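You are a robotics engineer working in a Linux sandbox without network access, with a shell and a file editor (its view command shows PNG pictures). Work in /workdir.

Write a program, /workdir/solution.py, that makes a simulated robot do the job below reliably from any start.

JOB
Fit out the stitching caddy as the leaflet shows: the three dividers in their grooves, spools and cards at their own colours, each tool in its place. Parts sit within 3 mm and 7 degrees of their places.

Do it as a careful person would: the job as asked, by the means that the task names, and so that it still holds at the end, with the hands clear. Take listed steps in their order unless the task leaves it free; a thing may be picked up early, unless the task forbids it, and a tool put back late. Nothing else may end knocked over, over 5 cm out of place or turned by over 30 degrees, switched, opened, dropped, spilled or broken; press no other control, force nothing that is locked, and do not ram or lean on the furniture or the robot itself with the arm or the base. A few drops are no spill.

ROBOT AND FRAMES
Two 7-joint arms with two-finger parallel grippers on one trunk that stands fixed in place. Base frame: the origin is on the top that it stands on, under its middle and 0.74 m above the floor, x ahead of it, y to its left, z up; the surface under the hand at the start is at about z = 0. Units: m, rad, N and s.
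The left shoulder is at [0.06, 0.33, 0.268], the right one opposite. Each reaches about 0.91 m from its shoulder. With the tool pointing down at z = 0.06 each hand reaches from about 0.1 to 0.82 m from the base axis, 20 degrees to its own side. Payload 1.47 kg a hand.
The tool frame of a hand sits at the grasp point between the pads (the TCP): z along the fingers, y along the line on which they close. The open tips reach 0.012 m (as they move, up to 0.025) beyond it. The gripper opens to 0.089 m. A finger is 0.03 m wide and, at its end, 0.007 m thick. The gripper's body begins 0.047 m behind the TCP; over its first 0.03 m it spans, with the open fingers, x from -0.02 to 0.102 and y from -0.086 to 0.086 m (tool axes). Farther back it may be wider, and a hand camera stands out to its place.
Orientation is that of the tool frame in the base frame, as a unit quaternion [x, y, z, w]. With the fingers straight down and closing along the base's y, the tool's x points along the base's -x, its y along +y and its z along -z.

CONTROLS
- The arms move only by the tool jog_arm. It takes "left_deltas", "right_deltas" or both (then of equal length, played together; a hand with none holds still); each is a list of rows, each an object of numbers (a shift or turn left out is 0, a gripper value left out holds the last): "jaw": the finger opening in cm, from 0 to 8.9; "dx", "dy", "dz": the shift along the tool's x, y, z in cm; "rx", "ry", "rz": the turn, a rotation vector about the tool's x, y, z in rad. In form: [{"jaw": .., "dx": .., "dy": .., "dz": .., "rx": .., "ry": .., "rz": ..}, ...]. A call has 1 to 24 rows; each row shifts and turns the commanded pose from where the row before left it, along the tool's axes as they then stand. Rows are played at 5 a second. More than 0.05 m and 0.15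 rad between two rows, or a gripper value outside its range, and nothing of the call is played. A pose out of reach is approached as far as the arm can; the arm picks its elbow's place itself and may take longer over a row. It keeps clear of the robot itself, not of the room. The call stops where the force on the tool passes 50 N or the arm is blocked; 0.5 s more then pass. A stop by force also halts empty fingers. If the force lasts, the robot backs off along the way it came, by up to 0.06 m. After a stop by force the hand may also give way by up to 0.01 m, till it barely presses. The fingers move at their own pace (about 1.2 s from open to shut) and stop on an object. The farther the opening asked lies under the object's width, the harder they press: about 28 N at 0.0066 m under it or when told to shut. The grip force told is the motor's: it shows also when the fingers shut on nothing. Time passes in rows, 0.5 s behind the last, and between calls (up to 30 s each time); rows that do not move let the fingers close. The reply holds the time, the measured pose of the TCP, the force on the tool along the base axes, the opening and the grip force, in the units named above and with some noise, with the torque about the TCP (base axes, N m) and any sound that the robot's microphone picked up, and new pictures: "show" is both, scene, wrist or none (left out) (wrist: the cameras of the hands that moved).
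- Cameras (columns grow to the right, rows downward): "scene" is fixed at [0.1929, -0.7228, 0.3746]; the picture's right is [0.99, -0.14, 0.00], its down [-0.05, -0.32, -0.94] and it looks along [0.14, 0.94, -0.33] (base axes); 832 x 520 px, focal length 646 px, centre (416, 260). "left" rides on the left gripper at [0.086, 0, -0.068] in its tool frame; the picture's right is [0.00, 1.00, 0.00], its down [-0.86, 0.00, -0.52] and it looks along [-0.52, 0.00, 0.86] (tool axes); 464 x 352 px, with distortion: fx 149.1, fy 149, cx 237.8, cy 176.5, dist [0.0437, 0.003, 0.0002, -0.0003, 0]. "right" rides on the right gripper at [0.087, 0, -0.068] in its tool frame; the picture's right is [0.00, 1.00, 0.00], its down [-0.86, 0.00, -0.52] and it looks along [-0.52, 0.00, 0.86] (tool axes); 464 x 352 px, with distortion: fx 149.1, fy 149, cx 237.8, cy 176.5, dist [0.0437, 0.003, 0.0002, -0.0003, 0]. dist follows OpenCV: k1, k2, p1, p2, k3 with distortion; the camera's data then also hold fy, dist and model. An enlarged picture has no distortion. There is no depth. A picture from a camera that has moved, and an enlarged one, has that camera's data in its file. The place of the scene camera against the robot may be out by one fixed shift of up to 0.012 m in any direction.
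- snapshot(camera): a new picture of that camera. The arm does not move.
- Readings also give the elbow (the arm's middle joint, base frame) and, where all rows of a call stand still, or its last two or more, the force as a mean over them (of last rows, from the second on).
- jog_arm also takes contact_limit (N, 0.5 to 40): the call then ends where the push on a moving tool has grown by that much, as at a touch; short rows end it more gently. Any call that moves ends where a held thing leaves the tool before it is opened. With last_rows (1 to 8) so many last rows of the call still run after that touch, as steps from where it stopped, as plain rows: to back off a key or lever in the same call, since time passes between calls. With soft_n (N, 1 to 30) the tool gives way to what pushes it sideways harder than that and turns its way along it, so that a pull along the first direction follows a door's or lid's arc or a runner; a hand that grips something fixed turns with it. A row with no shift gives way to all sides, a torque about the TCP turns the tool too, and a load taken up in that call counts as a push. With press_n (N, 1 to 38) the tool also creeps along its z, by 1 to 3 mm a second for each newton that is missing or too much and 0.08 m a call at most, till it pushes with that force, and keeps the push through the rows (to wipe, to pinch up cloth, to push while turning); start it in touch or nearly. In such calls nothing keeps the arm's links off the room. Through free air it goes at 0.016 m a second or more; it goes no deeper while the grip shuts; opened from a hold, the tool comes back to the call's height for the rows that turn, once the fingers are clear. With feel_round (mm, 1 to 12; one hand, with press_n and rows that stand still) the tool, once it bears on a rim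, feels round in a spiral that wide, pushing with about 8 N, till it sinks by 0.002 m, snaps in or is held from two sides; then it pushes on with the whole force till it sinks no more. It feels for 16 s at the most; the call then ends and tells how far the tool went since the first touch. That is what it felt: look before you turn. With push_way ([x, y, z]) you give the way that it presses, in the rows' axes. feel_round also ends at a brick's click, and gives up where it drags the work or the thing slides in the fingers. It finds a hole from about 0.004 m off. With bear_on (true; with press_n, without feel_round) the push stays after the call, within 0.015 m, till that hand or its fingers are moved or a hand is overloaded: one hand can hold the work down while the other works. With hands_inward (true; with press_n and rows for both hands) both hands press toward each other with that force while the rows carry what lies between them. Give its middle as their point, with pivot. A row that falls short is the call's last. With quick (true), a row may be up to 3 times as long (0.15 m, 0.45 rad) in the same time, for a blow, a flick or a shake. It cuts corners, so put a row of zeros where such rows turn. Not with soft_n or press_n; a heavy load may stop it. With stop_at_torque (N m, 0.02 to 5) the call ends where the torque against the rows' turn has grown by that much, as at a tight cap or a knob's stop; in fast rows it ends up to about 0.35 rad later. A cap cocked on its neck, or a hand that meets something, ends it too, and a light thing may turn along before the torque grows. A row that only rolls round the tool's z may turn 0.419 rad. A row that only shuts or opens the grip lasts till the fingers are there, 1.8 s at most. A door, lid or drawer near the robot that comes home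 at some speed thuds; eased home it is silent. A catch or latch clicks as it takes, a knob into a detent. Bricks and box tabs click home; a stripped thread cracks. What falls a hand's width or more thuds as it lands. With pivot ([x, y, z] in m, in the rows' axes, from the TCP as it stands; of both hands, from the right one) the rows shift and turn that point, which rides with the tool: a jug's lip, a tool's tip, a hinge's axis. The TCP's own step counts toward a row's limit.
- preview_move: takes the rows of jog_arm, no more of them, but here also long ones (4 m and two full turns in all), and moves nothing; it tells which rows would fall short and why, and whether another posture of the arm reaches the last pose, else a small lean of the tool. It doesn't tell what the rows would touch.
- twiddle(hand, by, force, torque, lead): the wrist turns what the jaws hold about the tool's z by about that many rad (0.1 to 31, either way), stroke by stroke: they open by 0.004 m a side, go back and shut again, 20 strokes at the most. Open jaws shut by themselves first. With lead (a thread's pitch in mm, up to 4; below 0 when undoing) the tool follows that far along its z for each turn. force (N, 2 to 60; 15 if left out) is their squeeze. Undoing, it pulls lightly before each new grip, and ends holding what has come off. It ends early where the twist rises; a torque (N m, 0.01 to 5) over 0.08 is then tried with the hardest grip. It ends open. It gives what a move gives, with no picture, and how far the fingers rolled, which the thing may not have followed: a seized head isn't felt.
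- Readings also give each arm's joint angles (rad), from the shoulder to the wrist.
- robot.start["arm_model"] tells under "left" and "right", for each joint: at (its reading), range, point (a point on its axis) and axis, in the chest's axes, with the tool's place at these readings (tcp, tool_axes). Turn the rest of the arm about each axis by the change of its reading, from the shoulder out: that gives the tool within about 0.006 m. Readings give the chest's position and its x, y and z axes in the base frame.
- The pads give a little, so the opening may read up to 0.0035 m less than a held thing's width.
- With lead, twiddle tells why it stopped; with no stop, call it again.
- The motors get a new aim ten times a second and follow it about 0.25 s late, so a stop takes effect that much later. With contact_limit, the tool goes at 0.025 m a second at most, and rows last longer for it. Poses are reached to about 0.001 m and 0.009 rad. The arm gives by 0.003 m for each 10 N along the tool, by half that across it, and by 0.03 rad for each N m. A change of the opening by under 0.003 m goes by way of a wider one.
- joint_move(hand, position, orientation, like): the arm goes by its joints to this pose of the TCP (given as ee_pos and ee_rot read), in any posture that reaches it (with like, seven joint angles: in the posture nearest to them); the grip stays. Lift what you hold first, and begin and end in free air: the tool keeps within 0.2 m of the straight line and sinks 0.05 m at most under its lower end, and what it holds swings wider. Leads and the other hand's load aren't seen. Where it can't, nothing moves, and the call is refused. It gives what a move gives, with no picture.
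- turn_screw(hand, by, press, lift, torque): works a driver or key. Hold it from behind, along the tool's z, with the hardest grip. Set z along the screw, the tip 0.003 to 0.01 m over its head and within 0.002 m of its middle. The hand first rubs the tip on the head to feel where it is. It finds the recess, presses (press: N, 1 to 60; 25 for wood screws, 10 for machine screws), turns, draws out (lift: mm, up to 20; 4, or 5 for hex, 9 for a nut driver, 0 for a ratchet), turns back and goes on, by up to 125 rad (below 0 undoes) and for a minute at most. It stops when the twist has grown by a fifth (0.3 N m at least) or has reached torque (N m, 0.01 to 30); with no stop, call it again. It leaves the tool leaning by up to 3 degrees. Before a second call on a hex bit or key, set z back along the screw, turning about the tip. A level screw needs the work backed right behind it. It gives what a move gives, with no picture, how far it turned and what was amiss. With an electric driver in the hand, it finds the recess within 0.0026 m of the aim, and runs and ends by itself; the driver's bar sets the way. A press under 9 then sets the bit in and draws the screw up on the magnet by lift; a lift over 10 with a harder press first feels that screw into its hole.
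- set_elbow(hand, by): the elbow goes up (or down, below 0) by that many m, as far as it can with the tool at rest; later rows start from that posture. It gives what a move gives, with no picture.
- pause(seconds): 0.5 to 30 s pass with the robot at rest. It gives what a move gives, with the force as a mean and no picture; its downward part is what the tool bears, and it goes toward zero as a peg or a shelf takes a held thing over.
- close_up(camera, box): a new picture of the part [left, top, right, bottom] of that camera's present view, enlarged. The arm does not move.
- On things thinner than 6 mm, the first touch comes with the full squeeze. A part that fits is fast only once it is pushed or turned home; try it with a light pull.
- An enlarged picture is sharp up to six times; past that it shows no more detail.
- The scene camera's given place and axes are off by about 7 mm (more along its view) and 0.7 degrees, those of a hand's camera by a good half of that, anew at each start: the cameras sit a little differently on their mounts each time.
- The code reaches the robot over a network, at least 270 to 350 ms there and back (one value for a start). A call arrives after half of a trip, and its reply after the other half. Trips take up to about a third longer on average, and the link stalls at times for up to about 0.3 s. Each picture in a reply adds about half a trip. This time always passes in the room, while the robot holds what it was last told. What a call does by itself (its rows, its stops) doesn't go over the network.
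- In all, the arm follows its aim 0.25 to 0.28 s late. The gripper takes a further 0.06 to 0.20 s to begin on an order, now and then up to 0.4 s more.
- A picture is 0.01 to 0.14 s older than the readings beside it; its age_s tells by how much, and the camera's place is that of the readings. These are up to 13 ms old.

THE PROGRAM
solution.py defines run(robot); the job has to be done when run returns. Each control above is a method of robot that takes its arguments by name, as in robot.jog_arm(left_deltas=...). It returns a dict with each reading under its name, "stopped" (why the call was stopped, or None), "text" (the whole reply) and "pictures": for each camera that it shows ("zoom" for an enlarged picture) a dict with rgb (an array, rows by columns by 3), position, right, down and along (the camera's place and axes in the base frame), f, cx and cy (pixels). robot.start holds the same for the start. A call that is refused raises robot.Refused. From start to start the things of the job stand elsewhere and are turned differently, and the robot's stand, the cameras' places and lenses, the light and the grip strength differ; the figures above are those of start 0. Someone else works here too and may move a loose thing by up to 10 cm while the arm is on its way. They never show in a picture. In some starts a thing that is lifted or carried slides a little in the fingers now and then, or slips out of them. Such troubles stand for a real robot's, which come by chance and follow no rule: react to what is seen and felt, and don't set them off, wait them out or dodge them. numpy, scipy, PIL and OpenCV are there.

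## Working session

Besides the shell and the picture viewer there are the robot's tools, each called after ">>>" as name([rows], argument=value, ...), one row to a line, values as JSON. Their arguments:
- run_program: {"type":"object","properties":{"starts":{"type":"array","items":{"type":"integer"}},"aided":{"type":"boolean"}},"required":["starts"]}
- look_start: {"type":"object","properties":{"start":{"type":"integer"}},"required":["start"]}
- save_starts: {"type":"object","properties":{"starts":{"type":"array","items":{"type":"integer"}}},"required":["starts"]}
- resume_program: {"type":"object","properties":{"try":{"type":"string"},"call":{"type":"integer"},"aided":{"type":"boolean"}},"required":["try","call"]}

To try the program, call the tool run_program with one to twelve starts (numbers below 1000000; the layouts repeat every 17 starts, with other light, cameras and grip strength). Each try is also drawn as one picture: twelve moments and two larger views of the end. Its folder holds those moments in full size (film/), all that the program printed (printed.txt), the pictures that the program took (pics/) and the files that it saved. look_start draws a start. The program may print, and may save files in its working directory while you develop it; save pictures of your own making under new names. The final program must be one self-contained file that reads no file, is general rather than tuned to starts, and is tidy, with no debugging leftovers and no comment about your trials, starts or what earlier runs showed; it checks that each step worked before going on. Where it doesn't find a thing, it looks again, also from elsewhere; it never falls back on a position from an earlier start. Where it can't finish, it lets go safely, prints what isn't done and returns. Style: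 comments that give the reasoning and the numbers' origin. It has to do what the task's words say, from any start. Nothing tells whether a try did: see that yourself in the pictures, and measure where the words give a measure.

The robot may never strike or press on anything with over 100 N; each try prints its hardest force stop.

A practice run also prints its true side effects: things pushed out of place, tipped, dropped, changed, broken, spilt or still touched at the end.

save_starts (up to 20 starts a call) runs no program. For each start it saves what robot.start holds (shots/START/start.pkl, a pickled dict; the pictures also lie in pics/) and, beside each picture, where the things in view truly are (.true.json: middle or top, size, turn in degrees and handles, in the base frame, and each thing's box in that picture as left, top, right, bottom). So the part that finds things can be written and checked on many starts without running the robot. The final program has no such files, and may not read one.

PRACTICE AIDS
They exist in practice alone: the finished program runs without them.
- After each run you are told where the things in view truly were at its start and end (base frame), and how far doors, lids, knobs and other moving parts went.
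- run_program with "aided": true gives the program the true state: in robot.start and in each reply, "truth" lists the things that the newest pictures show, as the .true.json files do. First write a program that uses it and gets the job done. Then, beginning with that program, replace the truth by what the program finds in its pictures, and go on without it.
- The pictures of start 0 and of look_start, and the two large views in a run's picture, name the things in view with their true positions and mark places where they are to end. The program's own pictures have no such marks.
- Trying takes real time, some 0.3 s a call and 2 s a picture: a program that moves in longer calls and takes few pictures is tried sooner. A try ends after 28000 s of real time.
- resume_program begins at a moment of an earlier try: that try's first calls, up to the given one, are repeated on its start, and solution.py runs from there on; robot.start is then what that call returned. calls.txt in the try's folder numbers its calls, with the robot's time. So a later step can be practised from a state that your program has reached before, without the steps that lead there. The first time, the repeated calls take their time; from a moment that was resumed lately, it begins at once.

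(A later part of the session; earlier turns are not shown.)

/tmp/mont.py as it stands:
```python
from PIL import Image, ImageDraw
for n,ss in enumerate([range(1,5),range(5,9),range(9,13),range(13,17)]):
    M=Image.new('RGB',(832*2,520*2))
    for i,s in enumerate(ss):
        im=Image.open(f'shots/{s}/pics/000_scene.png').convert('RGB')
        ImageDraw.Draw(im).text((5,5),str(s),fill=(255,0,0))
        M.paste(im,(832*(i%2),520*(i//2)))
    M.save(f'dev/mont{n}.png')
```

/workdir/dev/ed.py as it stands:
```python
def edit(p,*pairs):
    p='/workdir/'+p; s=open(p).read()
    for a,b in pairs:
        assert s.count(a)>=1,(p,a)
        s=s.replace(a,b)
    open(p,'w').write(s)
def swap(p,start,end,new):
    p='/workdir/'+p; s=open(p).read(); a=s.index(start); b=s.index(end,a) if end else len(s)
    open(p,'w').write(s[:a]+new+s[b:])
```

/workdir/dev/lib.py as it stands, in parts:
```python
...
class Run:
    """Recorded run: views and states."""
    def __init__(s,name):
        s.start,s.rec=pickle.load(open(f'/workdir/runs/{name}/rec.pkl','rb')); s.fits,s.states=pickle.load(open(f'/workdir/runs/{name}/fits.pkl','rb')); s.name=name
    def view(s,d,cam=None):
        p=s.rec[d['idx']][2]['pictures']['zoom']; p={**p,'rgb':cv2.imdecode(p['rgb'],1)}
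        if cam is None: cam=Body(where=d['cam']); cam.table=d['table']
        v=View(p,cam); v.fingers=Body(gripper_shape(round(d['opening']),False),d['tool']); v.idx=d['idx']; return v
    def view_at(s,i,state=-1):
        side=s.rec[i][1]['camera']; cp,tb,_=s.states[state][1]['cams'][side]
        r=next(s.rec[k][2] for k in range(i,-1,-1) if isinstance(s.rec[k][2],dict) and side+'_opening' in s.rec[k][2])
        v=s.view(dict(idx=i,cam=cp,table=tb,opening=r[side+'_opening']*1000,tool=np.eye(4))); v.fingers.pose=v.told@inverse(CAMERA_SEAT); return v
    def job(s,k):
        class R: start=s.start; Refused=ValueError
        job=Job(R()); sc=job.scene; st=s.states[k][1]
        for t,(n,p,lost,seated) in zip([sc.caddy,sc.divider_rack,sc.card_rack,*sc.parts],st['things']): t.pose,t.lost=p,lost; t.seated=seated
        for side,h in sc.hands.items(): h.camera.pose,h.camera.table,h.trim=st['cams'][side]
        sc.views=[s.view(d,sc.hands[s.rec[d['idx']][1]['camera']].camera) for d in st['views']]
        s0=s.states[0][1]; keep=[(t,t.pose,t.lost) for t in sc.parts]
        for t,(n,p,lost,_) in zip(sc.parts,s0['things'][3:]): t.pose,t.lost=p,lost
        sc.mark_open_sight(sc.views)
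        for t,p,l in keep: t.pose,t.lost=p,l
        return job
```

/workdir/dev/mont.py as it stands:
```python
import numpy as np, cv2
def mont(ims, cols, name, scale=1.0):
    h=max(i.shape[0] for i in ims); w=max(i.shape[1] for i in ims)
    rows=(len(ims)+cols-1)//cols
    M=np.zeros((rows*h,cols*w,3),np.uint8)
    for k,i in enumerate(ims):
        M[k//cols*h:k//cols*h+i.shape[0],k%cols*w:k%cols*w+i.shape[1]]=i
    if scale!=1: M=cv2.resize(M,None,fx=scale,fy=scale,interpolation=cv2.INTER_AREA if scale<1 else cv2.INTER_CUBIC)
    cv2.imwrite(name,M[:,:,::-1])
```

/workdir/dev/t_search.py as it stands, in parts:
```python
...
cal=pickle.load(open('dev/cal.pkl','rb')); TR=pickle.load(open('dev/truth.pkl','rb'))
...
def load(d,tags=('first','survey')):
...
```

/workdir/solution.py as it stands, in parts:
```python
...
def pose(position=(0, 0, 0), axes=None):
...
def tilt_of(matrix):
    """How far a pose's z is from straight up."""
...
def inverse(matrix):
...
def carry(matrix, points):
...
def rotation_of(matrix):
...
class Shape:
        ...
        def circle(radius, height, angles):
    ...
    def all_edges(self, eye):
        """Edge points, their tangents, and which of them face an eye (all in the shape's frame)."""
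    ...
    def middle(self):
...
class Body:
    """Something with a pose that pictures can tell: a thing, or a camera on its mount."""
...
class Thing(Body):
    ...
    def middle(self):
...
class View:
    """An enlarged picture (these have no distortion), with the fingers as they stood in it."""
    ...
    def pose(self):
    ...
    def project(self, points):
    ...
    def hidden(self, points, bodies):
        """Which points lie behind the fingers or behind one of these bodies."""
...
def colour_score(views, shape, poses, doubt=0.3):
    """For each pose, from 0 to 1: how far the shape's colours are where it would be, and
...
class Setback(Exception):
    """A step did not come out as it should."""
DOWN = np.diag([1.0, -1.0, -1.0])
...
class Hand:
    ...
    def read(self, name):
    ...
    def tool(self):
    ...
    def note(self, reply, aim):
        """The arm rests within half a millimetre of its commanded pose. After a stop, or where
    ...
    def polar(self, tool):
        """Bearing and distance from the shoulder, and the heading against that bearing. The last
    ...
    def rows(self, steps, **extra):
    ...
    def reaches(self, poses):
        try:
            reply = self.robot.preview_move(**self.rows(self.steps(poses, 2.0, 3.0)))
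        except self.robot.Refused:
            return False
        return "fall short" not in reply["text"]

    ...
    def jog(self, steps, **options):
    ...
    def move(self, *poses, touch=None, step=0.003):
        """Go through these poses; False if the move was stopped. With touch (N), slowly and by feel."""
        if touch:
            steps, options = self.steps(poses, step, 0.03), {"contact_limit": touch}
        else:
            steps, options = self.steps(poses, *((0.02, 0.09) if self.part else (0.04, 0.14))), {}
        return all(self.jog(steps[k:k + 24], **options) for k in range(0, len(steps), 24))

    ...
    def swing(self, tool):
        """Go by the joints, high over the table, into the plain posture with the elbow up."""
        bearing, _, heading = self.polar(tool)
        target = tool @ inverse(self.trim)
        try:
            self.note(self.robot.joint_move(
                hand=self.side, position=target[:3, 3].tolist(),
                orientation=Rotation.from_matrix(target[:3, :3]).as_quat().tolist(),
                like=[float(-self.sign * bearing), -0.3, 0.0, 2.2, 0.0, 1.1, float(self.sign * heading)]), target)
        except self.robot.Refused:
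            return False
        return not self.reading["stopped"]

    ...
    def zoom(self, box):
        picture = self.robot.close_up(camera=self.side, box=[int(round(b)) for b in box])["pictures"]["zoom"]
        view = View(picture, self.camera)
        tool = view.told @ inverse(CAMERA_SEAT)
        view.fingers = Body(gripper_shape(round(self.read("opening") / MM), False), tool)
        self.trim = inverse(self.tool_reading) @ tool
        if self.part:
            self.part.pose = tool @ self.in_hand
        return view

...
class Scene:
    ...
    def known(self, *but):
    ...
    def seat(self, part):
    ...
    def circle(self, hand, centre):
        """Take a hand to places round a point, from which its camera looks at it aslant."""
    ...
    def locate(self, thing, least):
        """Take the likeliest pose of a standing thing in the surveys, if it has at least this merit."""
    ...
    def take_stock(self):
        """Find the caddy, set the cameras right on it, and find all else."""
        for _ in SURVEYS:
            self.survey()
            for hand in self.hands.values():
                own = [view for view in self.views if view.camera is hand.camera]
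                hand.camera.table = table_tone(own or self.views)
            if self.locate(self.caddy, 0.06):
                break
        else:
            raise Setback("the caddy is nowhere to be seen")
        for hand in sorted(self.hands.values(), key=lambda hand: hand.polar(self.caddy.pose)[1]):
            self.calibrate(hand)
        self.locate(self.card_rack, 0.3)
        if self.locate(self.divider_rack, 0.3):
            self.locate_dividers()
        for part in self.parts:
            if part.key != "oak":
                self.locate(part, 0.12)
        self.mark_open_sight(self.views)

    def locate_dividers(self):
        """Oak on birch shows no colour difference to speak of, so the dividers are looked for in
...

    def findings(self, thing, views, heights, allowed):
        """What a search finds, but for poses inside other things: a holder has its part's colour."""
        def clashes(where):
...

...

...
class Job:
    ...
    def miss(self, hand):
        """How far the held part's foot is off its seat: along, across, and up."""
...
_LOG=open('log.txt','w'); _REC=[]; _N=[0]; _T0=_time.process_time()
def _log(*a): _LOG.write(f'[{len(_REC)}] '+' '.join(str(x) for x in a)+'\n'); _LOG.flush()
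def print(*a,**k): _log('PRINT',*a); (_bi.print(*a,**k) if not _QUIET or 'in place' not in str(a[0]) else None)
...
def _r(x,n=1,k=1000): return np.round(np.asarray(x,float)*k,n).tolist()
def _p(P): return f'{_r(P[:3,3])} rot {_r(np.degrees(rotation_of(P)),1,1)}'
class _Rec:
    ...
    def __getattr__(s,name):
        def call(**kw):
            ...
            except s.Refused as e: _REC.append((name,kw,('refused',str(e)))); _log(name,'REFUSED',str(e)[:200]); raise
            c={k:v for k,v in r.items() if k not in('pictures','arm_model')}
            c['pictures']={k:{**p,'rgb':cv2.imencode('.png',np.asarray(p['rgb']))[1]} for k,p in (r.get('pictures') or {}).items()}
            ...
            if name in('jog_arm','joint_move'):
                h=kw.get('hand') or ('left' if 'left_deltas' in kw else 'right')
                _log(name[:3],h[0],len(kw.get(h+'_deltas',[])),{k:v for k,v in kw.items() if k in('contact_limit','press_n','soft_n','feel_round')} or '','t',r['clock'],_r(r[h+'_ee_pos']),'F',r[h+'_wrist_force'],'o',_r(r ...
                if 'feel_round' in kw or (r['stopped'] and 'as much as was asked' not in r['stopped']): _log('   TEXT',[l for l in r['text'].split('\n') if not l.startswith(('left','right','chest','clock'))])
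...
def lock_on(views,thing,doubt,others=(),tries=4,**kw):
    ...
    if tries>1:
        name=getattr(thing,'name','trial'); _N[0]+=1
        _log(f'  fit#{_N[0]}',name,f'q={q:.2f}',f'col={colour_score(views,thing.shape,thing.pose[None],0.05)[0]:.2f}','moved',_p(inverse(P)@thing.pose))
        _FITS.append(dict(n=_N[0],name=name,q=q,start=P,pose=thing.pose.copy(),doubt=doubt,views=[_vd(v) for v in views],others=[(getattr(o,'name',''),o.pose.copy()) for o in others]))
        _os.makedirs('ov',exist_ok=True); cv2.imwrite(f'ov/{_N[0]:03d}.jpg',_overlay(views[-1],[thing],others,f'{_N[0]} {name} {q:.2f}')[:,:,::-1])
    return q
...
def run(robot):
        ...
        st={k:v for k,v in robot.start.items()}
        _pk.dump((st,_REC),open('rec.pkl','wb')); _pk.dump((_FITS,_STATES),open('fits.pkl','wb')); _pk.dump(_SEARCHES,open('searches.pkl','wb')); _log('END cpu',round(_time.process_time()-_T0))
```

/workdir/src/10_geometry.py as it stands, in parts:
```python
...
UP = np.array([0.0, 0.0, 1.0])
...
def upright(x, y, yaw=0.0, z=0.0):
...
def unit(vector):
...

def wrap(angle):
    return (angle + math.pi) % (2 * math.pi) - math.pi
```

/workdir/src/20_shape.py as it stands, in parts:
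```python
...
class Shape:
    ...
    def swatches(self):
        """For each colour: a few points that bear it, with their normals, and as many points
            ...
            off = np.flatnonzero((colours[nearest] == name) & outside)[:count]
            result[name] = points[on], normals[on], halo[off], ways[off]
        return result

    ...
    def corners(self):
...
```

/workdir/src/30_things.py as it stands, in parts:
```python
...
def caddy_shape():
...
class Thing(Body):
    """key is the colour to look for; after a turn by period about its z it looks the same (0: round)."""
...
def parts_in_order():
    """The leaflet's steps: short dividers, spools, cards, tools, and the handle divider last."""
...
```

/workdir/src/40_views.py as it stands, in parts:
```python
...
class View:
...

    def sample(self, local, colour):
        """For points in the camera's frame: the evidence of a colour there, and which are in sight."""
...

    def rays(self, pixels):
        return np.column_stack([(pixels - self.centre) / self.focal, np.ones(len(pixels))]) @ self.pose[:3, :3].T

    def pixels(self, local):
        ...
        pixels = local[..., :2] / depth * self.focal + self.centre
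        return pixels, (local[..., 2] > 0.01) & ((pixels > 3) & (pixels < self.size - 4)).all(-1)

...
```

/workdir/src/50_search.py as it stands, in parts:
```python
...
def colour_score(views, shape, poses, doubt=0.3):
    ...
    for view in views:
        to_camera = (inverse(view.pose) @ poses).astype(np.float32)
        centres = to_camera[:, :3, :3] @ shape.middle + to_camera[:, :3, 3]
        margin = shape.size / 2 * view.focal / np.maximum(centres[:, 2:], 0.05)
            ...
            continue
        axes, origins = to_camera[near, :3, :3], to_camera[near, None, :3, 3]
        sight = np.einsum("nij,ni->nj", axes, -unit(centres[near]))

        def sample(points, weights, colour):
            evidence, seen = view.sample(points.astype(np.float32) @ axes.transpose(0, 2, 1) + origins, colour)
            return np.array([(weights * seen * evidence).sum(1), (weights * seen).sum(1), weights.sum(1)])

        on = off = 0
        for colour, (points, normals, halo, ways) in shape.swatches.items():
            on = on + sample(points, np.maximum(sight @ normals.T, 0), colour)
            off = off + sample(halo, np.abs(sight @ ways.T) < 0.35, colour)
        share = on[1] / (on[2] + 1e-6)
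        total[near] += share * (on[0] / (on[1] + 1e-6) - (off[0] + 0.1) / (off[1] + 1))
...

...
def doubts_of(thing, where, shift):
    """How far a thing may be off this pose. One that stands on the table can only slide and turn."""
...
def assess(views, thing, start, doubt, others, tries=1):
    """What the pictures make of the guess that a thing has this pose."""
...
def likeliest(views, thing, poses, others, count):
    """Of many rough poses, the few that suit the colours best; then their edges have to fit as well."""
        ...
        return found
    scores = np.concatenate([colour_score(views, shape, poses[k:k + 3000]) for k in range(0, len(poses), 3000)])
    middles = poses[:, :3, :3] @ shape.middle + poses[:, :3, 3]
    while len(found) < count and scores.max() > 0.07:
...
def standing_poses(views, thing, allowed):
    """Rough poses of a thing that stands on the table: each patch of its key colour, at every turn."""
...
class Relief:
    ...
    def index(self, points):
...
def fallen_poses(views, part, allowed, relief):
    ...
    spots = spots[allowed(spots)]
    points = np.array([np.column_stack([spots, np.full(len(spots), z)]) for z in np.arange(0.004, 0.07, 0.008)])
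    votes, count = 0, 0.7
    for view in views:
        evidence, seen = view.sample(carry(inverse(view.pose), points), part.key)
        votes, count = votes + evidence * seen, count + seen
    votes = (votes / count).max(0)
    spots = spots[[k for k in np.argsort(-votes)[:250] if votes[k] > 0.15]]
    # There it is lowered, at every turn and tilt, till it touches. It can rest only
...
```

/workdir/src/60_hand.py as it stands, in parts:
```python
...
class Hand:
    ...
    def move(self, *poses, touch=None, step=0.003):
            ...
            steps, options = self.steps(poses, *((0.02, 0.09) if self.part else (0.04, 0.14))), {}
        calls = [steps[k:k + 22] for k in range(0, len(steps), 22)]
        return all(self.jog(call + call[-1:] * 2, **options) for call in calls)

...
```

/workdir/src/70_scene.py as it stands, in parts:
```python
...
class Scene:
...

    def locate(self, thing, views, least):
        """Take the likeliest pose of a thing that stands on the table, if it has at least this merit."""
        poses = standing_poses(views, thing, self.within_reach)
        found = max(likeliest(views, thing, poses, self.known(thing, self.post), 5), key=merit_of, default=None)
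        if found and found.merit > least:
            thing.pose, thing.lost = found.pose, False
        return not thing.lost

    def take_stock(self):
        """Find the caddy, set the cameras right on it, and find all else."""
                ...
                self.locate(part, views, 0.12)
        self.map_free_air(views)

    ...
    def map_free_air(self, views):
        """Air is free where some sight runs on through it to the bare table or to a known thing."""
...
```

```bash
cd /workdir; cat > dev/hooks.py <<'EOF'


# ======================= development hooks (not part of the program) =======================
import pickle as _pk, time as _time, traceback as _tb, os as _os, builtins as _bi
_LOG=open('log.txt','w'); _REC=[]; _N=[0]; _T0=_time.process_time(); _TRUTH={}
_CFG=dict(budget=1400,drop=None,only=None)
def _cpu(): return round(_time.process_time()-_T0)
def _log(*a): _LOG.write(f'[{len(_REC)}] '+' '.join(str(x) for x in a)+'\n'); _LOG.flush()
def print(*a,**k): _log('PRINT',*a); _bi.print(*a,**k)
def _r(x,n=1,k=1000): return np.round(np.asarray(x,float)*k,n).tolist()
def _p(P): return f'{_r(P[:3,3])} rot {_r(np.degrees(rotation_of(P)),1,1)}'
class _Budget(BaseException): pass
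def _kind(thing): return {'spool':'spool','card':'card'}.get(thing.name.split()[-1],thing.name)
def _true(thing,at=None):
    at=thing.middle if at is None else at
    ts=[t for t in _TRUTH.get('now',[]) if _kind(thing) in t['name'] and 'centre' in t]
    if not ts: return ''
    t=min(ts,key=lambda t:np.linalg.norm(t['centre']-at)); return f"TRUE off {_r(t['centre']-at)} tilt {t['tilt']} yaw {t['yaw']}"
class _Rec:
    def __init__(s,robot): s._r=robot; s.start=robot.start; s.Refused=robot.Refused
    def __getattr__(s,name):
        def call(**kw):
            if len(_REC)>_CFG['budget']: raise _Budget()
            try: r=getattr(s._r,name)(**kw)
            except s.Refused as e: _REC.append((name,kw,('refused',str(e)))); _log(name,'REFUSED',str(e)[:200]); raise
            c={k:v for k,v in r.items() if k not in('pictures','arm_model')}
            c['pictures']={k:{**p,'rgb':cv2.imencode('.png',np.asarray(p['rgb']))[1]} for k,p in (r.get('pictures') or {}).items()}
            _REC.append((name,kw,c))
            if name=='close_up' and r.get('truth'): _TRUTH['now']=r['truth']
            if name in('jog_arm','joint_move'):
                h=kw.get('hand') or ('left' if 'left_deltas' in kw else 'right')
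                _log(name[:3],h[0],len(kw.get(h+'_deltas',[])),{k:v for k,v in kw.items() if k in('contact_limit','press_n','soft_n','feel_round')} or '','t',r['clock'],_r(r[h+'_ee_pos']),'F',r[h+'_wrist_force'],'o',_r(r[h+'_opening']),r[h+'_gripper_force'],'q7',r[h+'_joint angles'][6],('STOP '+r['stopped'][:(40 if 'as much as was asked' in r['stopped'] else 300)]) if r['stopped'] else '',('SOUND '+str(r['sound'])) if r.get('sound') else '')
                if r['stopped'] and 'as much as was asked' not in r['stopped']: _log('   TEXT',[l for l in r['text'].split('\n') if not l.startswith(('left','right','chest','clock'))])
            elif name=='preview_move' and 'fall short' in r['text']: _log('preview',r['text'][:230].replace('\n',' '))
            return r
        return call
def _overlay(v,bodies,others,text):
    im=cv2.resize(v.rgb,None,fx=1.5,fy=1.5,interpolation=cv2.INTER_CUBIC)
    for b in bodies:
        P,_,sh=b.shape.all_edges(carry(inverse(b.pose),v.pose[:3,3])); P=carry(b.pose,P[sh]); px,ins=v.project(P)
        k=np.flatnonzero(ins); k=k[~v.hidden(P[k],{*bodies,*others})]
        for u in px[k]: cv2.circle(im,tuple(np.round(((u+0.5)*1.5-0.5)*8).astype(int)),7,(0,255,255),-1,cv2.LINE_AA,3)
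    cv2.putText(im,text,(4,16),0,0.55,(255,0,0),2); return im
_FITS=[]; _SEARCHES=[]; _STATES=[]; _JOB=[]; _AIR=[]
_vinit=View.__init__
def _vi(s,*a,**k): _vinit(s,*a,**k); s.idx=len(_REC)-1
View.__init__=_vi
def _vd(v): return dict(idx=v.idx,cam=v.camera.pose.copy(),table=getattr(v.camera,'table',None),tool=v.fingers.pose,opening=float(np.abs(v.fingers.shape.corners[:8,1]).min()*2000))
def _state(sc): return dict(n=len(_REC),things=[(t.name,None if t.pose is None else t.pose.copy(),t.lost,getattr(t,'seated',None)) for t in [sc.caddy,sc.divider_rack,sc.card_rack,*sc.parts]],stood=[p.stood for p in sc.parts],cams={k:(h.camera.pose.copy(),getattr(h.camera,'table',None),h.trim) for k,h in sc.hands.items()},air=_AIR[0] if _AIR else None)
def _keep(views,thing,name,q,P,doubt,others):
    _N[0]+=1
    _FITS.append(dict(n=_N[0],name=name,q=q,start=P,pose=thing.pose.copy(),doubt=doubt,views=[_vd(v) for v in views],others=[(getattr(o,'name',''),o.pose.copy()) for o in others]))
    _os.makedirs('ov',exist_ok=True); cv2.imwrite(f'ov/{_N[0]:03d}.jpg',_overlay(views[-1],[thing],others,f'{_N[0]} {name} {q:.2f}')[:,:,::-1])
_lock=lock_on
def lock_on(views,thing,doubt,others=(),tries=4,**kw):
    P=thing.pose.copy(); q=_lock(views,thing,doubt,others,tries,**kw)
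    if tries>1 and views:
        name=getattr(thing,'name','trial'); _keep(views,thing,name,q,P,doubt,others)
        _log(f'  fit#{_N[0]}',name,f'q={q:.2f}',f'col={colour_score(views,thing.shape,thing.pose[None],0.05)[0]:.2f}','moved',_p(inverse(P)@thing.pose),_true(thing) if name!='trial' else '')
    return q
_met=edges_met
def edges_met(views,thing,others): q=_met(views,thing,others); _log('  met',f'{q:.2f}'); return q
def _wrap(cls,name,after=None,before=None):
    f=getattr(cls,name)
    def g(self,*a,**k):
        if before: before(self,*a,**k)
        r=f(self,*a,**k)
        if after: after(self,r,*a,**k)
        return r
    setattr(cls,name,g)
def _found(sc,r,part,views,*a,**k):
    _log('  search',part.name,len(views),[(round(float(m),2),round(q,2),_r(carry(p,part.shape.middle),0),round(math.degrees(tilt_of(p)))) for m,q,p in r[:4]],'cpu',_cpu(),_true(part,carry(r[0].pose,part.shape.middle)) if r else '')
    _SEARCHES.append(dict(n=len(_REC),name=part.name,index=sc.parts.index(part),views=[_vd(v) for v in views],found=[tuple(f) for f in r],state=_state(sc)))
    if r and views and len(views)<6: _keep(views,Body(part.shape,r[0].pose),'found '+part.name,r[0].share,r[0].pose,None,sc.known(part)); _log(f'  fit#{_N[0]} found q={r[0].share:.2f}')
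_wrap(Scene,'findings',_found)
_wrap(Scene,'calibrate',lambda s,r,h,*a:_log('CAL',h.side,r,_p(h.camera.pose),'caddy',_p(s.caddy.pose)))
_wrap(Scene,'locate',lambda s,r,t,*a:_log('LOC',t.name,r,_p(t.pose) if t.pose is not None else '','cpu',_cpu()))
_wrap(Scene,'map_free_air',lambda s,r,*a:_AIR.append(np.packbits(s.free_air)))
def _plan(s,r,p):
    r,f=r; k=r.start@r.grip.tool
    _log('PLAN',p.name,r.hand.side,round(r.cost,2),f.__name__,'pick',_r(k[:3,3],0),_r(r.hand.polar(k),2,1),'place',_r(r.place[:3,3],0),_r(r.hand.polar(r.place),2,1),'z',_r(k[:3,2],2,1),_r(r.place[:3,2],2,1),'gap',r.grip.gap,'cpu',_cpu())
_wrap(Job,'choose',_plan,before=lambda s,p,*a:_STATES.append((p.name,_state(s.scene))))
_wrap(Job,'fit_in',before=lambda s,p:_log('=====',p.name,'cpu',_cpu()))
_wrap(Job,'inspect',before=lambda s:_log('=====','inspect','cpu',_cpu()))
_wrap(Job,'__init__',lambda s,r,*a:_JOB.append(s))
_wrap(Scene,'sits',lambda s,r,p,*a:_log('SITS',p.name,r,_r(np.linalg.norm(p.middle-carry(s.seat(p),p.shape.middle))),round(math.degrees(tilt_of(p.pose)),1)))
_wrap(Job,'sight',lambda s,r,h,*a:_log('  miss',_r(s.miss(h),2),'in hand',_p(h.in_hand@pose(axes=DOWN))))
_wrap(Job,'line_up',lambda s,r,h,*a:_log('  lined',_r(s.miss(h),2)))
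# letting go on the way, to practise finding and taking up what has fallen
_DROPPED=set(); _carry_over=Job.carry_over
def _co(self,hand,place):
    part=hand.part; cfg=_CFG['drop']
    if not cfg or id(part) in _DROPPED: return _carry_over(self,hand,place)
    _DROPPED.add(id(part)); rng=np.random.default_rng(int(abs(self.scene.caddy.pose[0,3])*1e6)+len(_DROPPED))
    if rng.random()>cfg: return _carry_over(self,hand,place)
    move=hand.move
    def cut(*poses,touch=None,**k):
        if touch or len(poses)<2: return move(*poses,touch=touch,**k)
        hand.move=move; steps=hand.steps(poses,0.02,0.09); n=max(1,int(len(steps)*rng.uniform(0.1,1.0)))
        while n>20: hand.jog(steps[:18]); steps=steps[18:]; n-=18
        steps=steps[:n+2]; rows=hand.rows(steps); rs=rows[f'{hand.side}_deltas']
        rs[max(0,n-2)]['jaw']=hand.grip.width*100+0.6
        _log('DROP',part.name); hand.part=None; hand.note(hand.robot.jog_arm(**rows),steps[-1]); hand.part=None; part.pose=hand.tool@hand.in_hand; part.lost=True
        raise Setback('let go for practice')
    hand.move=cut
    try: return _carry_over(self,hand,place)
    finally: hand.__dict__.pop('move',None)
Job.carry_over=_co
_run=run
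def run(robot):
    try: _run(_Rec(robot))
    except _Budget: _log('BUDGET'); _bi.print('budget')
    except Exception: _log(_tb.format_exc()); _bi.print(_tb.format_exc()[-900:])
    finally:
        st={k:v for k,v in robot.start.items()}
        _pk.dump((st,_REC),open('rec.pkl','wb')); _pk.dump((_FITS,_STATES),open('fits.pkl','wb')); _pk.dump(_SEARCHES,open('searches.pkl','wb'))
        import resource as _rs; _log('END cpu',_cpu(),'MB',_rs.getrusage(_rs.RUSAGE_SELF).ru_maxrss//1000)
EOF
cat > dev/build.sh <<'EOF'
#!/bin/bash
cd /workdir
if [ "$1" = final ]; then cat src/*.py > solution.py; else cat src/*.py dev/hooks.py > solution.py; [ -n "$1" ] && echo "_CFG.update($1)" >> solution.py; fi
python3 -m pyflakes solution.py 2>&1 | grep -v "No module"; python3 -m py_compile solution.py && wc -l solution.py; rm -rf __pycache__
EOF
cd dev; python3 - <<'EOF'
from ed import *
swap('dev/lib.py',"        sc.views=[s.view","        return job","""        if st.get('air') is not None: sc.free_air=np.unpackbits(st['air']).reshape(sc.free_air.shape)>0
        elif st.get('views'):
            vs=[s.view(d,sc.hands[s.rec[d['idx']][1]['camera']].camera) for d in st['views']]
            s0=s.states[0][1]; keep=[(t,t.pose,t.lost) for t in sc.parts]
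            for t,(n,p,lost,_) in zip(sc.parts,s0['things'][3:]): t.pose,t.lost=p,lost
            sc.map_free_air(vs)
            for t,p,l in keep: t.pose,t.lost=p,l
        for t,p in zip(sc.parts,st.get('stood',[])): t.stood=p
""")
edit('dev/lib.py',("def job(s,k):","def job(s,k=0,st=None):"),("st=s.states[k][1]\n","st=st or s.states[k][1]\n"))
EOF
cd ..; dev/build.sh; python3 -m pyflakes --version; ls runs/016_start1 runs/009_start12; cat dev/t_search.py | head -40
```

```text
2038 solution.py
runs/009_start12:
calls.txt
data.pkl
film.png
printed.txt
solution.py

runs/016_start1:
calls.txt
film
film.png
fits.pkl
log.txt
ov
pics
printed.txt
rec.pkl
searches.pkl
solution.py
from lib import *
cal=pickle.load(open('dev/cal.pkl','rb')); TR=pickle.load(open('dev/truth.pkl','rb'))
TH=[Thing('caddy',caddy_shape(),'purple',2*np.pi),Thing('drack',rack_shape(321,68,8.8,'birch'),'birch',np.pi),Thing('crack',rack_shape(124,72,10,'pine'),'pine',np.pi)]+parts_in_order()[1:]
def load(d,tags=('first','survey')):
    L=pickle.load(open(d+'/data.pkl','rb')); vs=[]
    for h in ('left','right'):
        cam=Body(None,cal[d,h][0]); w=[View(e['pic'],cam) for e in L if e['cam']==h and e['tag'] in tags]
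        for v in w: v.fingers=Body(gripper_shape(89,False),v.told@inverse(CAMERA_SEAT))
        cam.table=table_tone(w); vs+=w
    return vs
if __name__=='__main__':
  names=sys.argv[1].split(',')
  for d in sorted(TR)[int(sys.argv[2])::int(sys.argv[3])]:
    vs=load(d); print(); print(d[9:],end=': '); hd=np.array([u['centre'][:2] for u in TR[d] if u['name']=='handle divider'][0]); C=cal[d,'left'][1][:2,3]
    racks=[Body(TH[1].shape,upright(*(hd-[.023,0]),np.pi/2)),Body(TH[2].shape,upright(*(hd+[-.181,-.21])))]
    for th in TH:
        if not any(n in th.name for n in names): continue
        t=time.time(); r=search(vs,th,[np.eye(4)],lambda p:(p[:,0]>-0.03)&(p[:,0]<.62)&(np.linalg.norm(p-C,axis=1)<.5),[] if 'rack' in th.name else racks)
        tru=[u['centre'][:2] for u in TR[d] if th.name.split()[-1] in u['name'] and ('divider' not in th.name or th.name==u['name'])]
        if 'rack' in th.name: tru=[racks[th.name=='crack'].pose[:2,3]]
        err=lambda p:min([np.hypot(*(p[:2,3]-u)) for u in tru]+[9])*1000
        print(th.name[:7],f'{time.time()-t:.0f}s',''.join(f'{s:.2f}({err(p):.0f})' for s,p in r[:3 if 'short' in th.name else 2]),end=' ')
python3.13: No module named pyflakes
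```

```bash
cd /workdir; cat > dev/names.py <<'EOF'
# undefined and unused top-level names, unknown attributes
import ast,builtins,sys,re,symtable
src=''.join(open(f).read() for f in sorted(__import__('glob').glob('/workdir/src/*.py')))
tree=ast.parse(src); top=symtable.symtable(src,'s','exec'); defined={s.get_name() for s in top.get_symbols() if s.is_assigned() or s.is_imported()}
used=set()
def walk(t):
    for s in t.get_symbols():
        if s.is_referenced() and (s.is_global() or t is top):
            used.add(s.get_name())
            if s.get_name() not in defined and not hasattr(builtins,s.get_name()): print('undefined',s.get_name(),'in',t.get_name())
        if t is not top and t.get_type()=='function' and s.is_local() and not s.is_referenced() and not s.get_name().startswith(('_','.')) and s.get_name()!='self' and not any(s.get_name() in [x.get_name() for x in c.get_symbols()] for c in t.get_children()): print('unused local',s.get_name(),'in',t.get_name())
    for c in t.get_children(): walk(c)
walk(top); print('unused',sorted(defined-used-{'run'}))
attrs={n.attr for n in ast.walk(tree) if isinstance(n,ast.Attribute)}
meths={f.name for c in ast.walk(tree) if isinstance(c,ast.ClassDef) for f in c.body if isinstance(f,ast.FunctionDef)}
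stored={n.attr for n in ast.walk(tree) if isinstance(n,ast.Attribute) and isinstance(n.ctx,ast.Store)}|{t.id for c in ast.walk(tree) if isinstance(c,ast.ClassDef) for a in c.body if isinstance(a,ast.Assign) for t in ast.walk(a.targets[0]) if isinstance(t,ast.Name)}
print('unused methods',sorted(m for m in meths-attrs if not m.startswith('__')))
own={n.attr for n in ast.walk(tree) if isinstance(n,ast.Attribute) and ast.unparse(n.value).split('.')[-1] in('self','scene','hand','part','thing','view','shape','caddy','giver','taker')}
print('unknown attributes',sorted(own-meths-stored)); print('long lines',sum(len(l)>120 for l in src.split('\n')))
EOF
python3 dev/names.py; sed -i 's#python3 -m pyflakes solution.py 2>&1 | grep -v "No module"; ##' dev/build.sh
cat > dev/t_loc.py <<'EOF'
from lib import *
from t_search import load,TR,cal
for d in sorted(TR)[int(sys.argv[1])::int(sys.argv[2])]:
    vs=load(d); t=time.time()
    class R: start=pickle.load(open('runs/016_start0/rec.pkl','rb'))[0] if 0 else pickle.load(open('shots/0/start.pkl','rb')); Refused=ValueError
    sc=Scene(R()); sc.locate(sc.caddy,vs,0.06); e=np.linalg.norm(sc.caddy.pose[:2,3]-cal[d,'left'][1][:2,3])*1000
    sc.caddy.pose=cal[d,'left'][1]; sc.locate(sc.card_rack,vs,0.3)
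    if sc.locate(sc.divider_rack,vs,0.3): sc.locate_dividers(vs)
    for p in sc.parts:
        if p.key!='oak': sc.locate(p,vs,0.12)
    out=[]
    for p in sc.parts:
        tru=[u['centre'][:2] for u in TR[d] if p.name.split()[-1] in u['name'] and ('divider' not in p.name or p.name==u['name'])]
        out.append('LOST' if p.lost else round(min([np.hypot(*(p.middle[:2]-u)) for u in tru]+[9])*1000))
    t1=time.time(); sc.map_free_air(vs)
    print(d[5:],'caddy',round(e),out,sc.card_rack.lost,f'{t1-t:.0f}s {time.time()-t1:.0f}s',flush=True)
EOF
(python3 dev/t_loc.py 0 2 > /tmp/a.txt 2>&1 &  python3 dev/t_loc.py 1 2 > /tmp/b.txt 2>&1; wait); cat /tmp/a.txt /tmp/b.txt
```

```text
unused local thickness in slab
unused local upended in alike
unused local across in parts_in_order
unused local link in gripper_shape
unused local by_camera in fit
unused local rolls in fallen_poses
unused local pitch in fallen_poses
unused local extra in rows
unused local robot in __init__
unused local but in known
unused local corners in misfit
unused local probes in crowding
unused local tool in grips_at
unused local width in grips_at
unused local cost in grips_at
unused local part in side_grips
unused local part in meeting
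unused local where in meeting
unused local hands in handy_places
unused local places in handy_places
unused local load in carry_over
unused local caddy in sight
unused local swing in wiggle
unused []
unused methods []
unknown attributes []
long lines 8
Still running in the background as job /tmp/bash_jobs.1000/4a1c65662917 (pid 3523).
```

```bash
cat /tmp/a.txt /tmp/b.txt; ps aux | grep t_loc | head; free -m
```

```text
008_start1 caddy 0 [1, 1, 1, 1, 1, 2, 1, 1, 1, 1, 1, 1, 1, 1] False 107s 2s
008_start6 caddy 0 [1, 1, 1, 1, 0, 1, 1, 1, 1, 1, 1, 1, 0, 1] False 101s 2s
009_start12 caddy 0 [1, 1, 2, 1, 1, 1, 1, 1, 1, 1, 1, 1, 1, 1] False 159s 2s
009_start15 caddy 0 [1, 1, 0, 0, 0, 1, 1, 1, 1, 1, 5, 2, 1, 1] False 141s 2s
009_start3 caddy 0 [1, 1, 1, 1, 1, 2, 1, 'LOST', 1, 1, 'LOST', 1, 1, 1] False 140s 2s
008_start4 caddy 0 [1, 1, 1, 1, 1, 1, 1, 'LOST', 1, 1, 2, 0, 1, 1] False 108s 1s
008_start9 caddy 0 [1, 1, 1, 0, 0, 1, 1, 1, 1, 1, 1, 1, 1, 1] False 103s 3s
009_start14 caddy 0 [1, 1, 2, 1, 1, 1, 1, 1, 1, 1, 1, 2, 1, 1] False 153s 2s
009_start2 caddy 0 [1, 1, 1, 1, 1, 2, 1, 2, 1, 1, 2, 1, 1, 1] False 147s 2s
009_start5 caddy 0 [2, 1, 2, 1, 1, 1, 1, 2, 2, 2, 1, 1, 1, 2] False 145s 2s
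agent     3555  0.0  0.0   4320  2664 ?        S    22:55   0:00 grep t_loc
               total        used        free      shared  buff/cache   available
Mem:            3987         339        3535          13         336        3647
Swap:              0           0           0
```

```bash
cd /workdir; cat > dev/t_loc2.py <<'EOF'
from lib import *
from t_search import load,TR,cal
import cProfile,pstats
d='runs/'+sys.argv[1]
vs=load(d); t=time.time(); print(len(vs),vs[0].size)
class R: start=pickle.load(open('shots/0/start.pkl','rb')); Refused=ValueError
sc=Scene(R()); sc.caddy.pose=cal[d,'left'][1]; sc.caddy.lost=False
pr=cProfile.Profile(); pr.enable()
sc.locate(sc.card_rack,vs,0.3)
for p in sc.parts:
    if p.name in ('orange card','thimble','teal card'):
        t=time.time(); poses=standing_poses(vs,p,sc.within_reach); r=likeliest(vs,p,poses,sc.known(p,sc.post),5)
        tru=[u['centre'][:2] for u in TR[d] if p.name.split()[-1] in u['name']]
        print(p.name,len(poses),[(round(float(f.merit),2),round(f.share,2),round(min(np.hypot(*(f.pose[:2,3]-u)) for u in tru)*1000)) for f in r],time.time()-t)
        print([ (np.round(u,3), colour_score(vs,p.shape,np.array([upright(*u,y) for y in np.arange(8)*np.pi/8])).max().round(2)) for u in tru])
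pr.disable(); pstats.Stats(pr).sort_stats('tottime').print_stats(12)
EOF
python3 dev/t_loc2.py 009_start3 2>&1 | cut -c1-220; env | grep -i thread
```

```text
20 [464 354]
teal card 1584 [(0.35, 0.89, 1), (0.34, 0.87, 1), (0.12, 0.55, 4), (0.04, 0.22, 14), (0.06, 0.27, 94)] 4.886991262435913
[(array([ 0.259, -0.203]), np.float64(0.14)), (array([ 0.259, -0.157]), np.float64(0.11)), (array([ 0.331, -0.203]), np.float64(0.11)), (array([ 0.331, -0.157]), np.float64(0.31))]
orange card 2583 [(0.09, 0.6, 3), (0.11, 0.54, 5), (0.1, 0.44, 9), (0.11, 0.54, 5), (0.08, 0.4, 132)] 5.506375789642334
[(array([ 0.259, -0.203]), np.float64(0.09)), (array([ 0.259, -0.157]), np.float64(0.04)), (array([ 0.331, -0.203]), np.float64(0.27)), (array([ 0.331, -0.157]), np.float64(0.07))]
thimble 2961 [(0.08, 0.24, 3), (0.1, 0.34, 586), (0.08, 0.26, 593), (0.1, 0.33, 586), (0.08, 0.34, 550)] 2.7005138397216797
[(array([ 0.478, -0.31 ]), np.float64(0.42))]
         989548 function calls (989523 primitive calls) in 32.302 seconds

   Ordered by: internal time
   List reduced from 289 to 12 due to restriction <12>

   ncalls  tottime  percall  cumtime  percall filename:lineno(function)
     8432    6.940    0.001    9.957    0.001 /workdir/src/40_views.py:110(pixels)
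     3486    6.636    0.002   17.012    0.005 /workdir/src/40_views.py:101(sample)
     3486    4.351    0.001   21.912    0.006 /workdir/src/50_search.py:36(sample)
    59836    4.138    0.000    4.138    0.000 {method 'reduce' of 'numpy.ufunc' objects}
      124    1.583    0.013   24.266    0.196 /workdir/src/50_search.py:22(colour_score)
     3948    1.200    0.000    2.478    0.001 /workdir/src/20_shape.py:143(entry)
      930    0.629    0.001    1.191    0.001 /workdir/src/40_views.py:135(nearest_edges)
    29382    0.605    0.000    0.605    0.000 {method 'astype' of 'numpy.ndarray' objects}
     5096    0.598    0.000    0.598    0.000 {built-in method numpy._core._multiarray_umath.c_einsum}
      120    0.545    0.005    0.735    0.006 /workdir/src/40_views.py:64(likeness)
       20    0.276    0.014    6.518    0.326 /workdir/src/40_views.py:176(fit)
      996    0.275    0.000    5.824    0.006 /workdir/src/40_views.py:152(edge_terms)
```

```bash
cd /workdir/dev; python3 - <<'EOF'
from ed import *
swap('src/40_views.py',"    def sample(self, local, colour):","    def rays(self",'''    def sample(self, to_camera, points, colour):
        """For points of a body in each of these poses: the evidence of a colour there, and which are in sight."""
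        lens = np.array([[self.focal, 0, self.centre[0], 0], [0, self.focal, self.centre[1], 0], [0, 0, 1, 0]])
        rows = (lens @ to_camera).astype(np.float32).swapaxes(0, 1)
        u, v, depth = rows @ np.vstack([points.T, np.ones(len(points))]).astype(np.float32)
        at = u / np.maximum(depth, 0.01), v / np.maximum(depth, 0.01)
        seen = (depth > 0.01) & (depth < cv2.remap(self.depth, *at, cv2.INTER_NEAREST))
        return cv2.remap(self.evidence(colour), *at, cv2.INTER_NEAREST) * np.float32(1 / 255), seen

''')
edit('src/50_search.py',
("""        to_camera = (inverse(view.pose) @ poses).astype(np.float32)
""","""        to_camera = inverse(view.pose) @ poses
"""),
("""        axes, origins = to_camera[near, :3, :3], to_camera[near, None, :3, 3]
        sight = np.einsum("nij,ni->nj", axes, -unit(centres[near]))
""","""        to_camera = to_camera[near]
        sight = np.einsum("nij,ni->nj", to_camera[:, :3, :3], -unit(centres[near])).astype(np.float32)
"""),
("""            evidence, seen = view.sample(points.astype(np.float32) @ axes.transpose(0, 2, 1) + origins, colour)
            return np.array([(weights * seen * evidence).sum(1), (weights * seen).sum(1), weights.sum(1)])
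""","""            evidence, seen = view.sample(to_camera, points, colour)
            return np.array([(weights * seen * evidence).sum(1), (weights * seen).sum(1), weights.sum(1)])
"""),
("""            on = on + sample(points, np.maximum(sight @ normals.T, 0), colour)
            off = off + sample(halo, np.abs(sight @ ways.T) < 0.35, colour)
""","""            on = on + sample(points, np.maximum(sight @ normals.T, 0), colour)
            off = off + sample(halo, np.abs(sight @ ways.T) < 0.35, colour)
"""),
("""    points = np.array([np.column_stack([spots, np.full(len(spots), z)]) for z in np.arange(0.004, 0.07, 0.008)])
    votes, count = 0, 0.7
    for view in views:
        evidence, seen = view.sample(carry(inverse(view.pose), points), part.key)
        votes, count = votes + evidence * seen, count + seen
    votes = (votes / count).max(0)
""","""    columns, heights = np.tile(np.eye(4), (len(spots), 1, 1)), np.outer(np.arange(0.004, 0.07, 0.008), UP)
    columns[:, :2, 3] = spots
    votes, count = 0, 0.7
    for view in views:
        samples = [view.sample(inverse(view.pose) @ some, heights, part.key) for some in batches(columns, 30000)]
        evidence, seen = map(np.vstack, zip(*samples))
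        votes, count = votes + evidence * seen, count + seen
    votes = (votes / count).max(1)
"""),
("""    scores = np.concatenate([colour_score(views, shape, poses[k:k + 3000]) for k in range(0, len(poses), 3000)])
""","""    scores = np.concatenate([colour_score(views, shape, some) for some in batches(poses, 3000)])
"""))
edit('src/60_hand.py',("""        calls = [steps[k:k + 22] for k in range(0, len(steps), 22)]
        return all(self.jog(call + call[-1:] * 2, **options) for call in calls)""","""        return all(self.jog(call + call[-1:] * 2, **options) for call in batches(steps, 22))"""))
edit('src/10_geometry.py',("""def wrap(angle):""","""def batches(items, size):
    return [items[k:k + size] for k in range(0, len(items), size)]


def wrap(angle):"""))
edit('src/20_shape.py',("            result[name] = points[on], normals[on], halo[off], ways[off]","            result[name] = [rows.astype(np.float32) for rows in (points[on], normals[on], halo[off], ways[off])]"))
edit('src/40_views.py',("""        return pixels, (local[..., 2] > 0.01) & ((pixels > 3) & (pixels < self.size - 4)).all(-1)""","""        within = (pixels > 3) & (pixels < self.size - 4)
        return pixels, (local[..., 2] > 0.01) & within[..., 0] & within[..., 1]"""))
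EOF
cd ..; python3 - <<'EOF'
import sys; sys.path.insert(0,'dev')
from lib import *
for t in parts_in_order()[1::3]+[Thing('caddy',caddy_shape(),'',0)]: print(t.name,{k:(len(v[0]),len(v[2])) for k,v in t.shape.swatches.items()})
EOF
python3 dev/t_loc2.py 009_start3 2>&1 | cut -c1-220
```

```text
short divider {np.str_('oak'): (110, 110)}
yellow spool {np.str_('beech'): (45, 45), np.str_('oak'): (34, 34), np.str_('yellow'): (71, 71)}
orange card {np.str_('orange'): (67, 67), np.str_('white'): (63, 63)}
thimble {np.str_('steel'): (110, 110)}
handle divider {np.str_('oak'): (110, 110)}
caddy {np.str_('blue'): (12, 0), np.str_('felt'): (93, 93), np.str_('green'): (10, 0), np.str_('oak'): (29, 24), np.str_('orange'): (15, 0), np.str_('pink'): (14, 0), np.str_('purple'): (13, 0), np.str_('red'): (11, 0), np.str_('teal'): (12, 0), np.str_('walnut'): (92, 92), np.str_('yellow'): (10, 0)}
20 [464 354]
teal card 1584 [(0.35, 0.89, 1), (0.35, 0.89, 1), (0.13, 0.56, 4), (0.03, 0.23, 14), (0.06, 0.27, 94)] 3.2874765396118164
[(array([ 0.259, -0.203]), np.float64(0.13)), (array([ 0.259, -0.157]), np.float64(0.11)), (array([ 0.331, -0.203]), np.float64(0.1)), (array([ 0.331, -0.157]), np.float64(0.3))]
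orange card 2583 [(0.11, 0.6, 3), (0.11, 0.43, 9), (0.23, 0.89, 1), (0.08, 0.39, 131), (0.12, 0.56, 5)] 3.215567111968994
[(array([ 0.259, -0.203]), np.float64(0.08)), (array([ 0.259, -0.157]), np.float64(0.04)), (array([ 0.331, -0.203]), np.float64(0.28)), (array([ 0.331, -0.157]), np.float64(0.07))]
thimble 2961 [(0.08, 0.24, 3), (0.09, 0.33, 586), (0.1, 0.33, 587), (0.08, 0.34, 550), (0.09, 0.3, 584)] 1.7475502490997314
[(array([ 0.478, -0.31 ]), np.float64(0.42))]
         954131 function calls (954106 primitive calls) in 14.821 seconds

   Ordered by: internal time
   List reduced from 291 to 12 due to restriction <12>

   ncalls  tottime  percall  cumtime  percall filename:lineno(function)
     3552    1.830    0.001    3.482    0.001 /workdir/src/40_views.py:101(sample)
     9924    1.528    0.000    1.528    0.000 {remap}
      124    1.384    0.011    6.302    0.051 /workdir/src/50_search.py:22(colour_score)
     3972    1.268    0.000    2.616    0.001 /workdir/src/20_shape.py:143(entry)
    51875    1.212    0.000    1.212    0.000 {method 'reduce' of 'numpy.ufunc' objects}
      940    0.667    0.001    1.248    0.001 /workdir/src/40_views.py:139(nearest_edges)
      120    0.619    0.005    0.836    0.007 /workdir/src/40_views.py:64(likeness)
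     5153    0.504    0.000    0.504    0.000 {built-in method numpy._core._multiarray_umath.c_einsum}
     4968    0.375    0.000    0.375    0.000 /workdir/src/40_views.py:113(pixels)
     3552    0.340    0.000    4.305    0.001 /workdir/src/50_search.py:36(sample)
       20    0.319    0.016    6.905    0.345 /workdir/src/40_views.py:180(fit)
     1008    0.299    0.000    6.123    0.006 /workdir/src/40_views.py:156(edge_terms)
```

```bash
cd /workdir/dev; python3 - <<'EOF'
from ed import *
edit('src/50_search.py',("""            off = off + sample(halo, np.abs(sight @ ways.T) < 0.35, colour)
""","""            if len(halo):
                off = off + sample(halo, np.abs(sight @ ways.T) < 0.35, colour)
"""))
swap('src/70_scene.py',"    def locate(self, thing","    def take_stock",'''    def locate(self, thing, views, least):
        """Find a thing that stands on the table. With less than this merit, its pose is only a hint."""
        poses, others = standing_poses(views, thing, self.within_reach), self.known(thing, self.post)
        if found := max(likeliest(views, thing, poses, others, 4), key=merit_of, default=None):
            found = assess(views, thing, found.pose, doubts_of(thing, found.pose, 0.004), others, tries=4)
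            thing.pose, thing.lost = found.pose, found.merit < least
        return not thing.lost

''')
EOF
cd ..; cat > dev/t_list.py <<'EOF'
from lib import *
for name in sys.argv[1:]:
    S=pickle.load(open(f'runs/{name}/searches.pkl','rb'))
    print(name,[(k,s['n'],s['name'],len(s['views'])) for k,s in enumerate(S) if s['n']>70][:22])
EOF
python3 dev/t_list.py 016_start0 016_start1 016_start2 016_start5 016_start12
```

```text
016_start0 [(14, 143, 'blue spool', 12), (15, 154, 'blue spool', 3), (16, 203, 'caddy', 12), (17, 214, 'caddy', 3), (18, 234, 'blue spool', 12), (19, 245, 'blue spool', 3), (20, 276, 'green spool', 12)]
016_start1 [(14, 79, 'short divider', 12), (15, 91, 'short divider', 3), (16, 103, 'short divider', 3), (17, 114, 'short divider', 3), (18, 143, 'short divider', 12), (19, 156, 'short divider', 3), (20, 168, 'short divider', 3), (21, 179, 'short divider', 3), (22, 212, 'short divider', 12), (23, 224, 'short divider', 3), (24, 236, 'short divider', 3), (25, 247, 'short divider', 3), (26, 280, 'short divider', 12), (27, 292, 'short divider', 3), (28, 304, 'short divider', 3), (29, 337, 'short divider', 12), (30, 348, 'short divider', 3), (31, 381, 'short divider', 12), (32, 392, 'short divider', 3), (33, 423, 'short divider', 12), (34, 434, 'short divider', 3), (35, 513, 'caddy', 12)]
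016_start2 [(14, 109, 'short divider', 12), (15, 120, 'short divider', 3), (16, 166, 'caddy', 12), (17, 177, 'caddy', 3), (18, 197, 'blue spool', 12), (19, 208, 'blue spool', 3), (20, 228, 'blue spool', 12), (21, 239, 'blue spool', 3), (22, 262, 'blue spool', 16), (23, 273, 'blue spool', 3), (24, 285, 'blue spool', 3), (25, 296, 'blue spool', 3), (26, 319, 'blue spool', 16), (27, 330, 'blue spool', 3), (28, 342, 'blue spool', 3), (29, 353, 'blue spool', 3), (30, 376, 'blue spool', 16), (31, 387, 'blue spool', 3), (32, 399, 'blue spool', 3), (33, 420, 'blue spool', 12), (34, 431, 'blue spool', 3), (35, 451, 'blue spool', 12)]
016_start5 [(14, 78, 'short divider', 12), (15, 89, 'short divider', 3), (16, 215, 'green spool', 12), (17, 226, 'green spool', 3), (18, 259, 'green spool', 12), (19, 270, 'green spool', 3), (20, 315, 'caddy', 12), (21, 326, 'caddy', 3), (22, 346, 'green spool', 12), (23, 357, 'green spool', 3), (24, 430, 'caddy', 12), (25, 441, 'caddy', 3), (26, 461, 'red spool', 12), (27, 472, 'red spool', 3), (28, 507, 'teal card', 12), (29, 518, 'teal card', 3), (30, 640, 'pink card', 12), (31, 651, 'pink card', 3), (32, 712, 'thimble', 12), (33, 723, 'thimble', 3)]
016_start12 [(14, 79, 'short divider', 12), (15, 90, 'short divider', 3), (16, 101, 'short divider', 3), (17, 113, 'short divider', 3), (18, 134, 'short divider', 12), (19, 146, 'short divider', 3), (20, 158, 'short divider', 3), (21, 187, 'short divider', 12), (22, 198, 'short divider', 3), (23, 209, 'short divider', 3), (24, 222, 'short divider', 3), (25, 243, 'short divider', 12), (26, 255, 'short divider', 3), (27, 267, 'short divider', 3), (28, 279, 'short divider', 3), (29, 302, 'short divider', 16), (30, 313, 'short divider', 3), (31, 342, 'short divider', 12), (32, 353, 'short divider', 3), (33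, 381, 'short divider', 12), (34, 392, 'short divider', 3), (35, 420, 'short divider', 12)]
```

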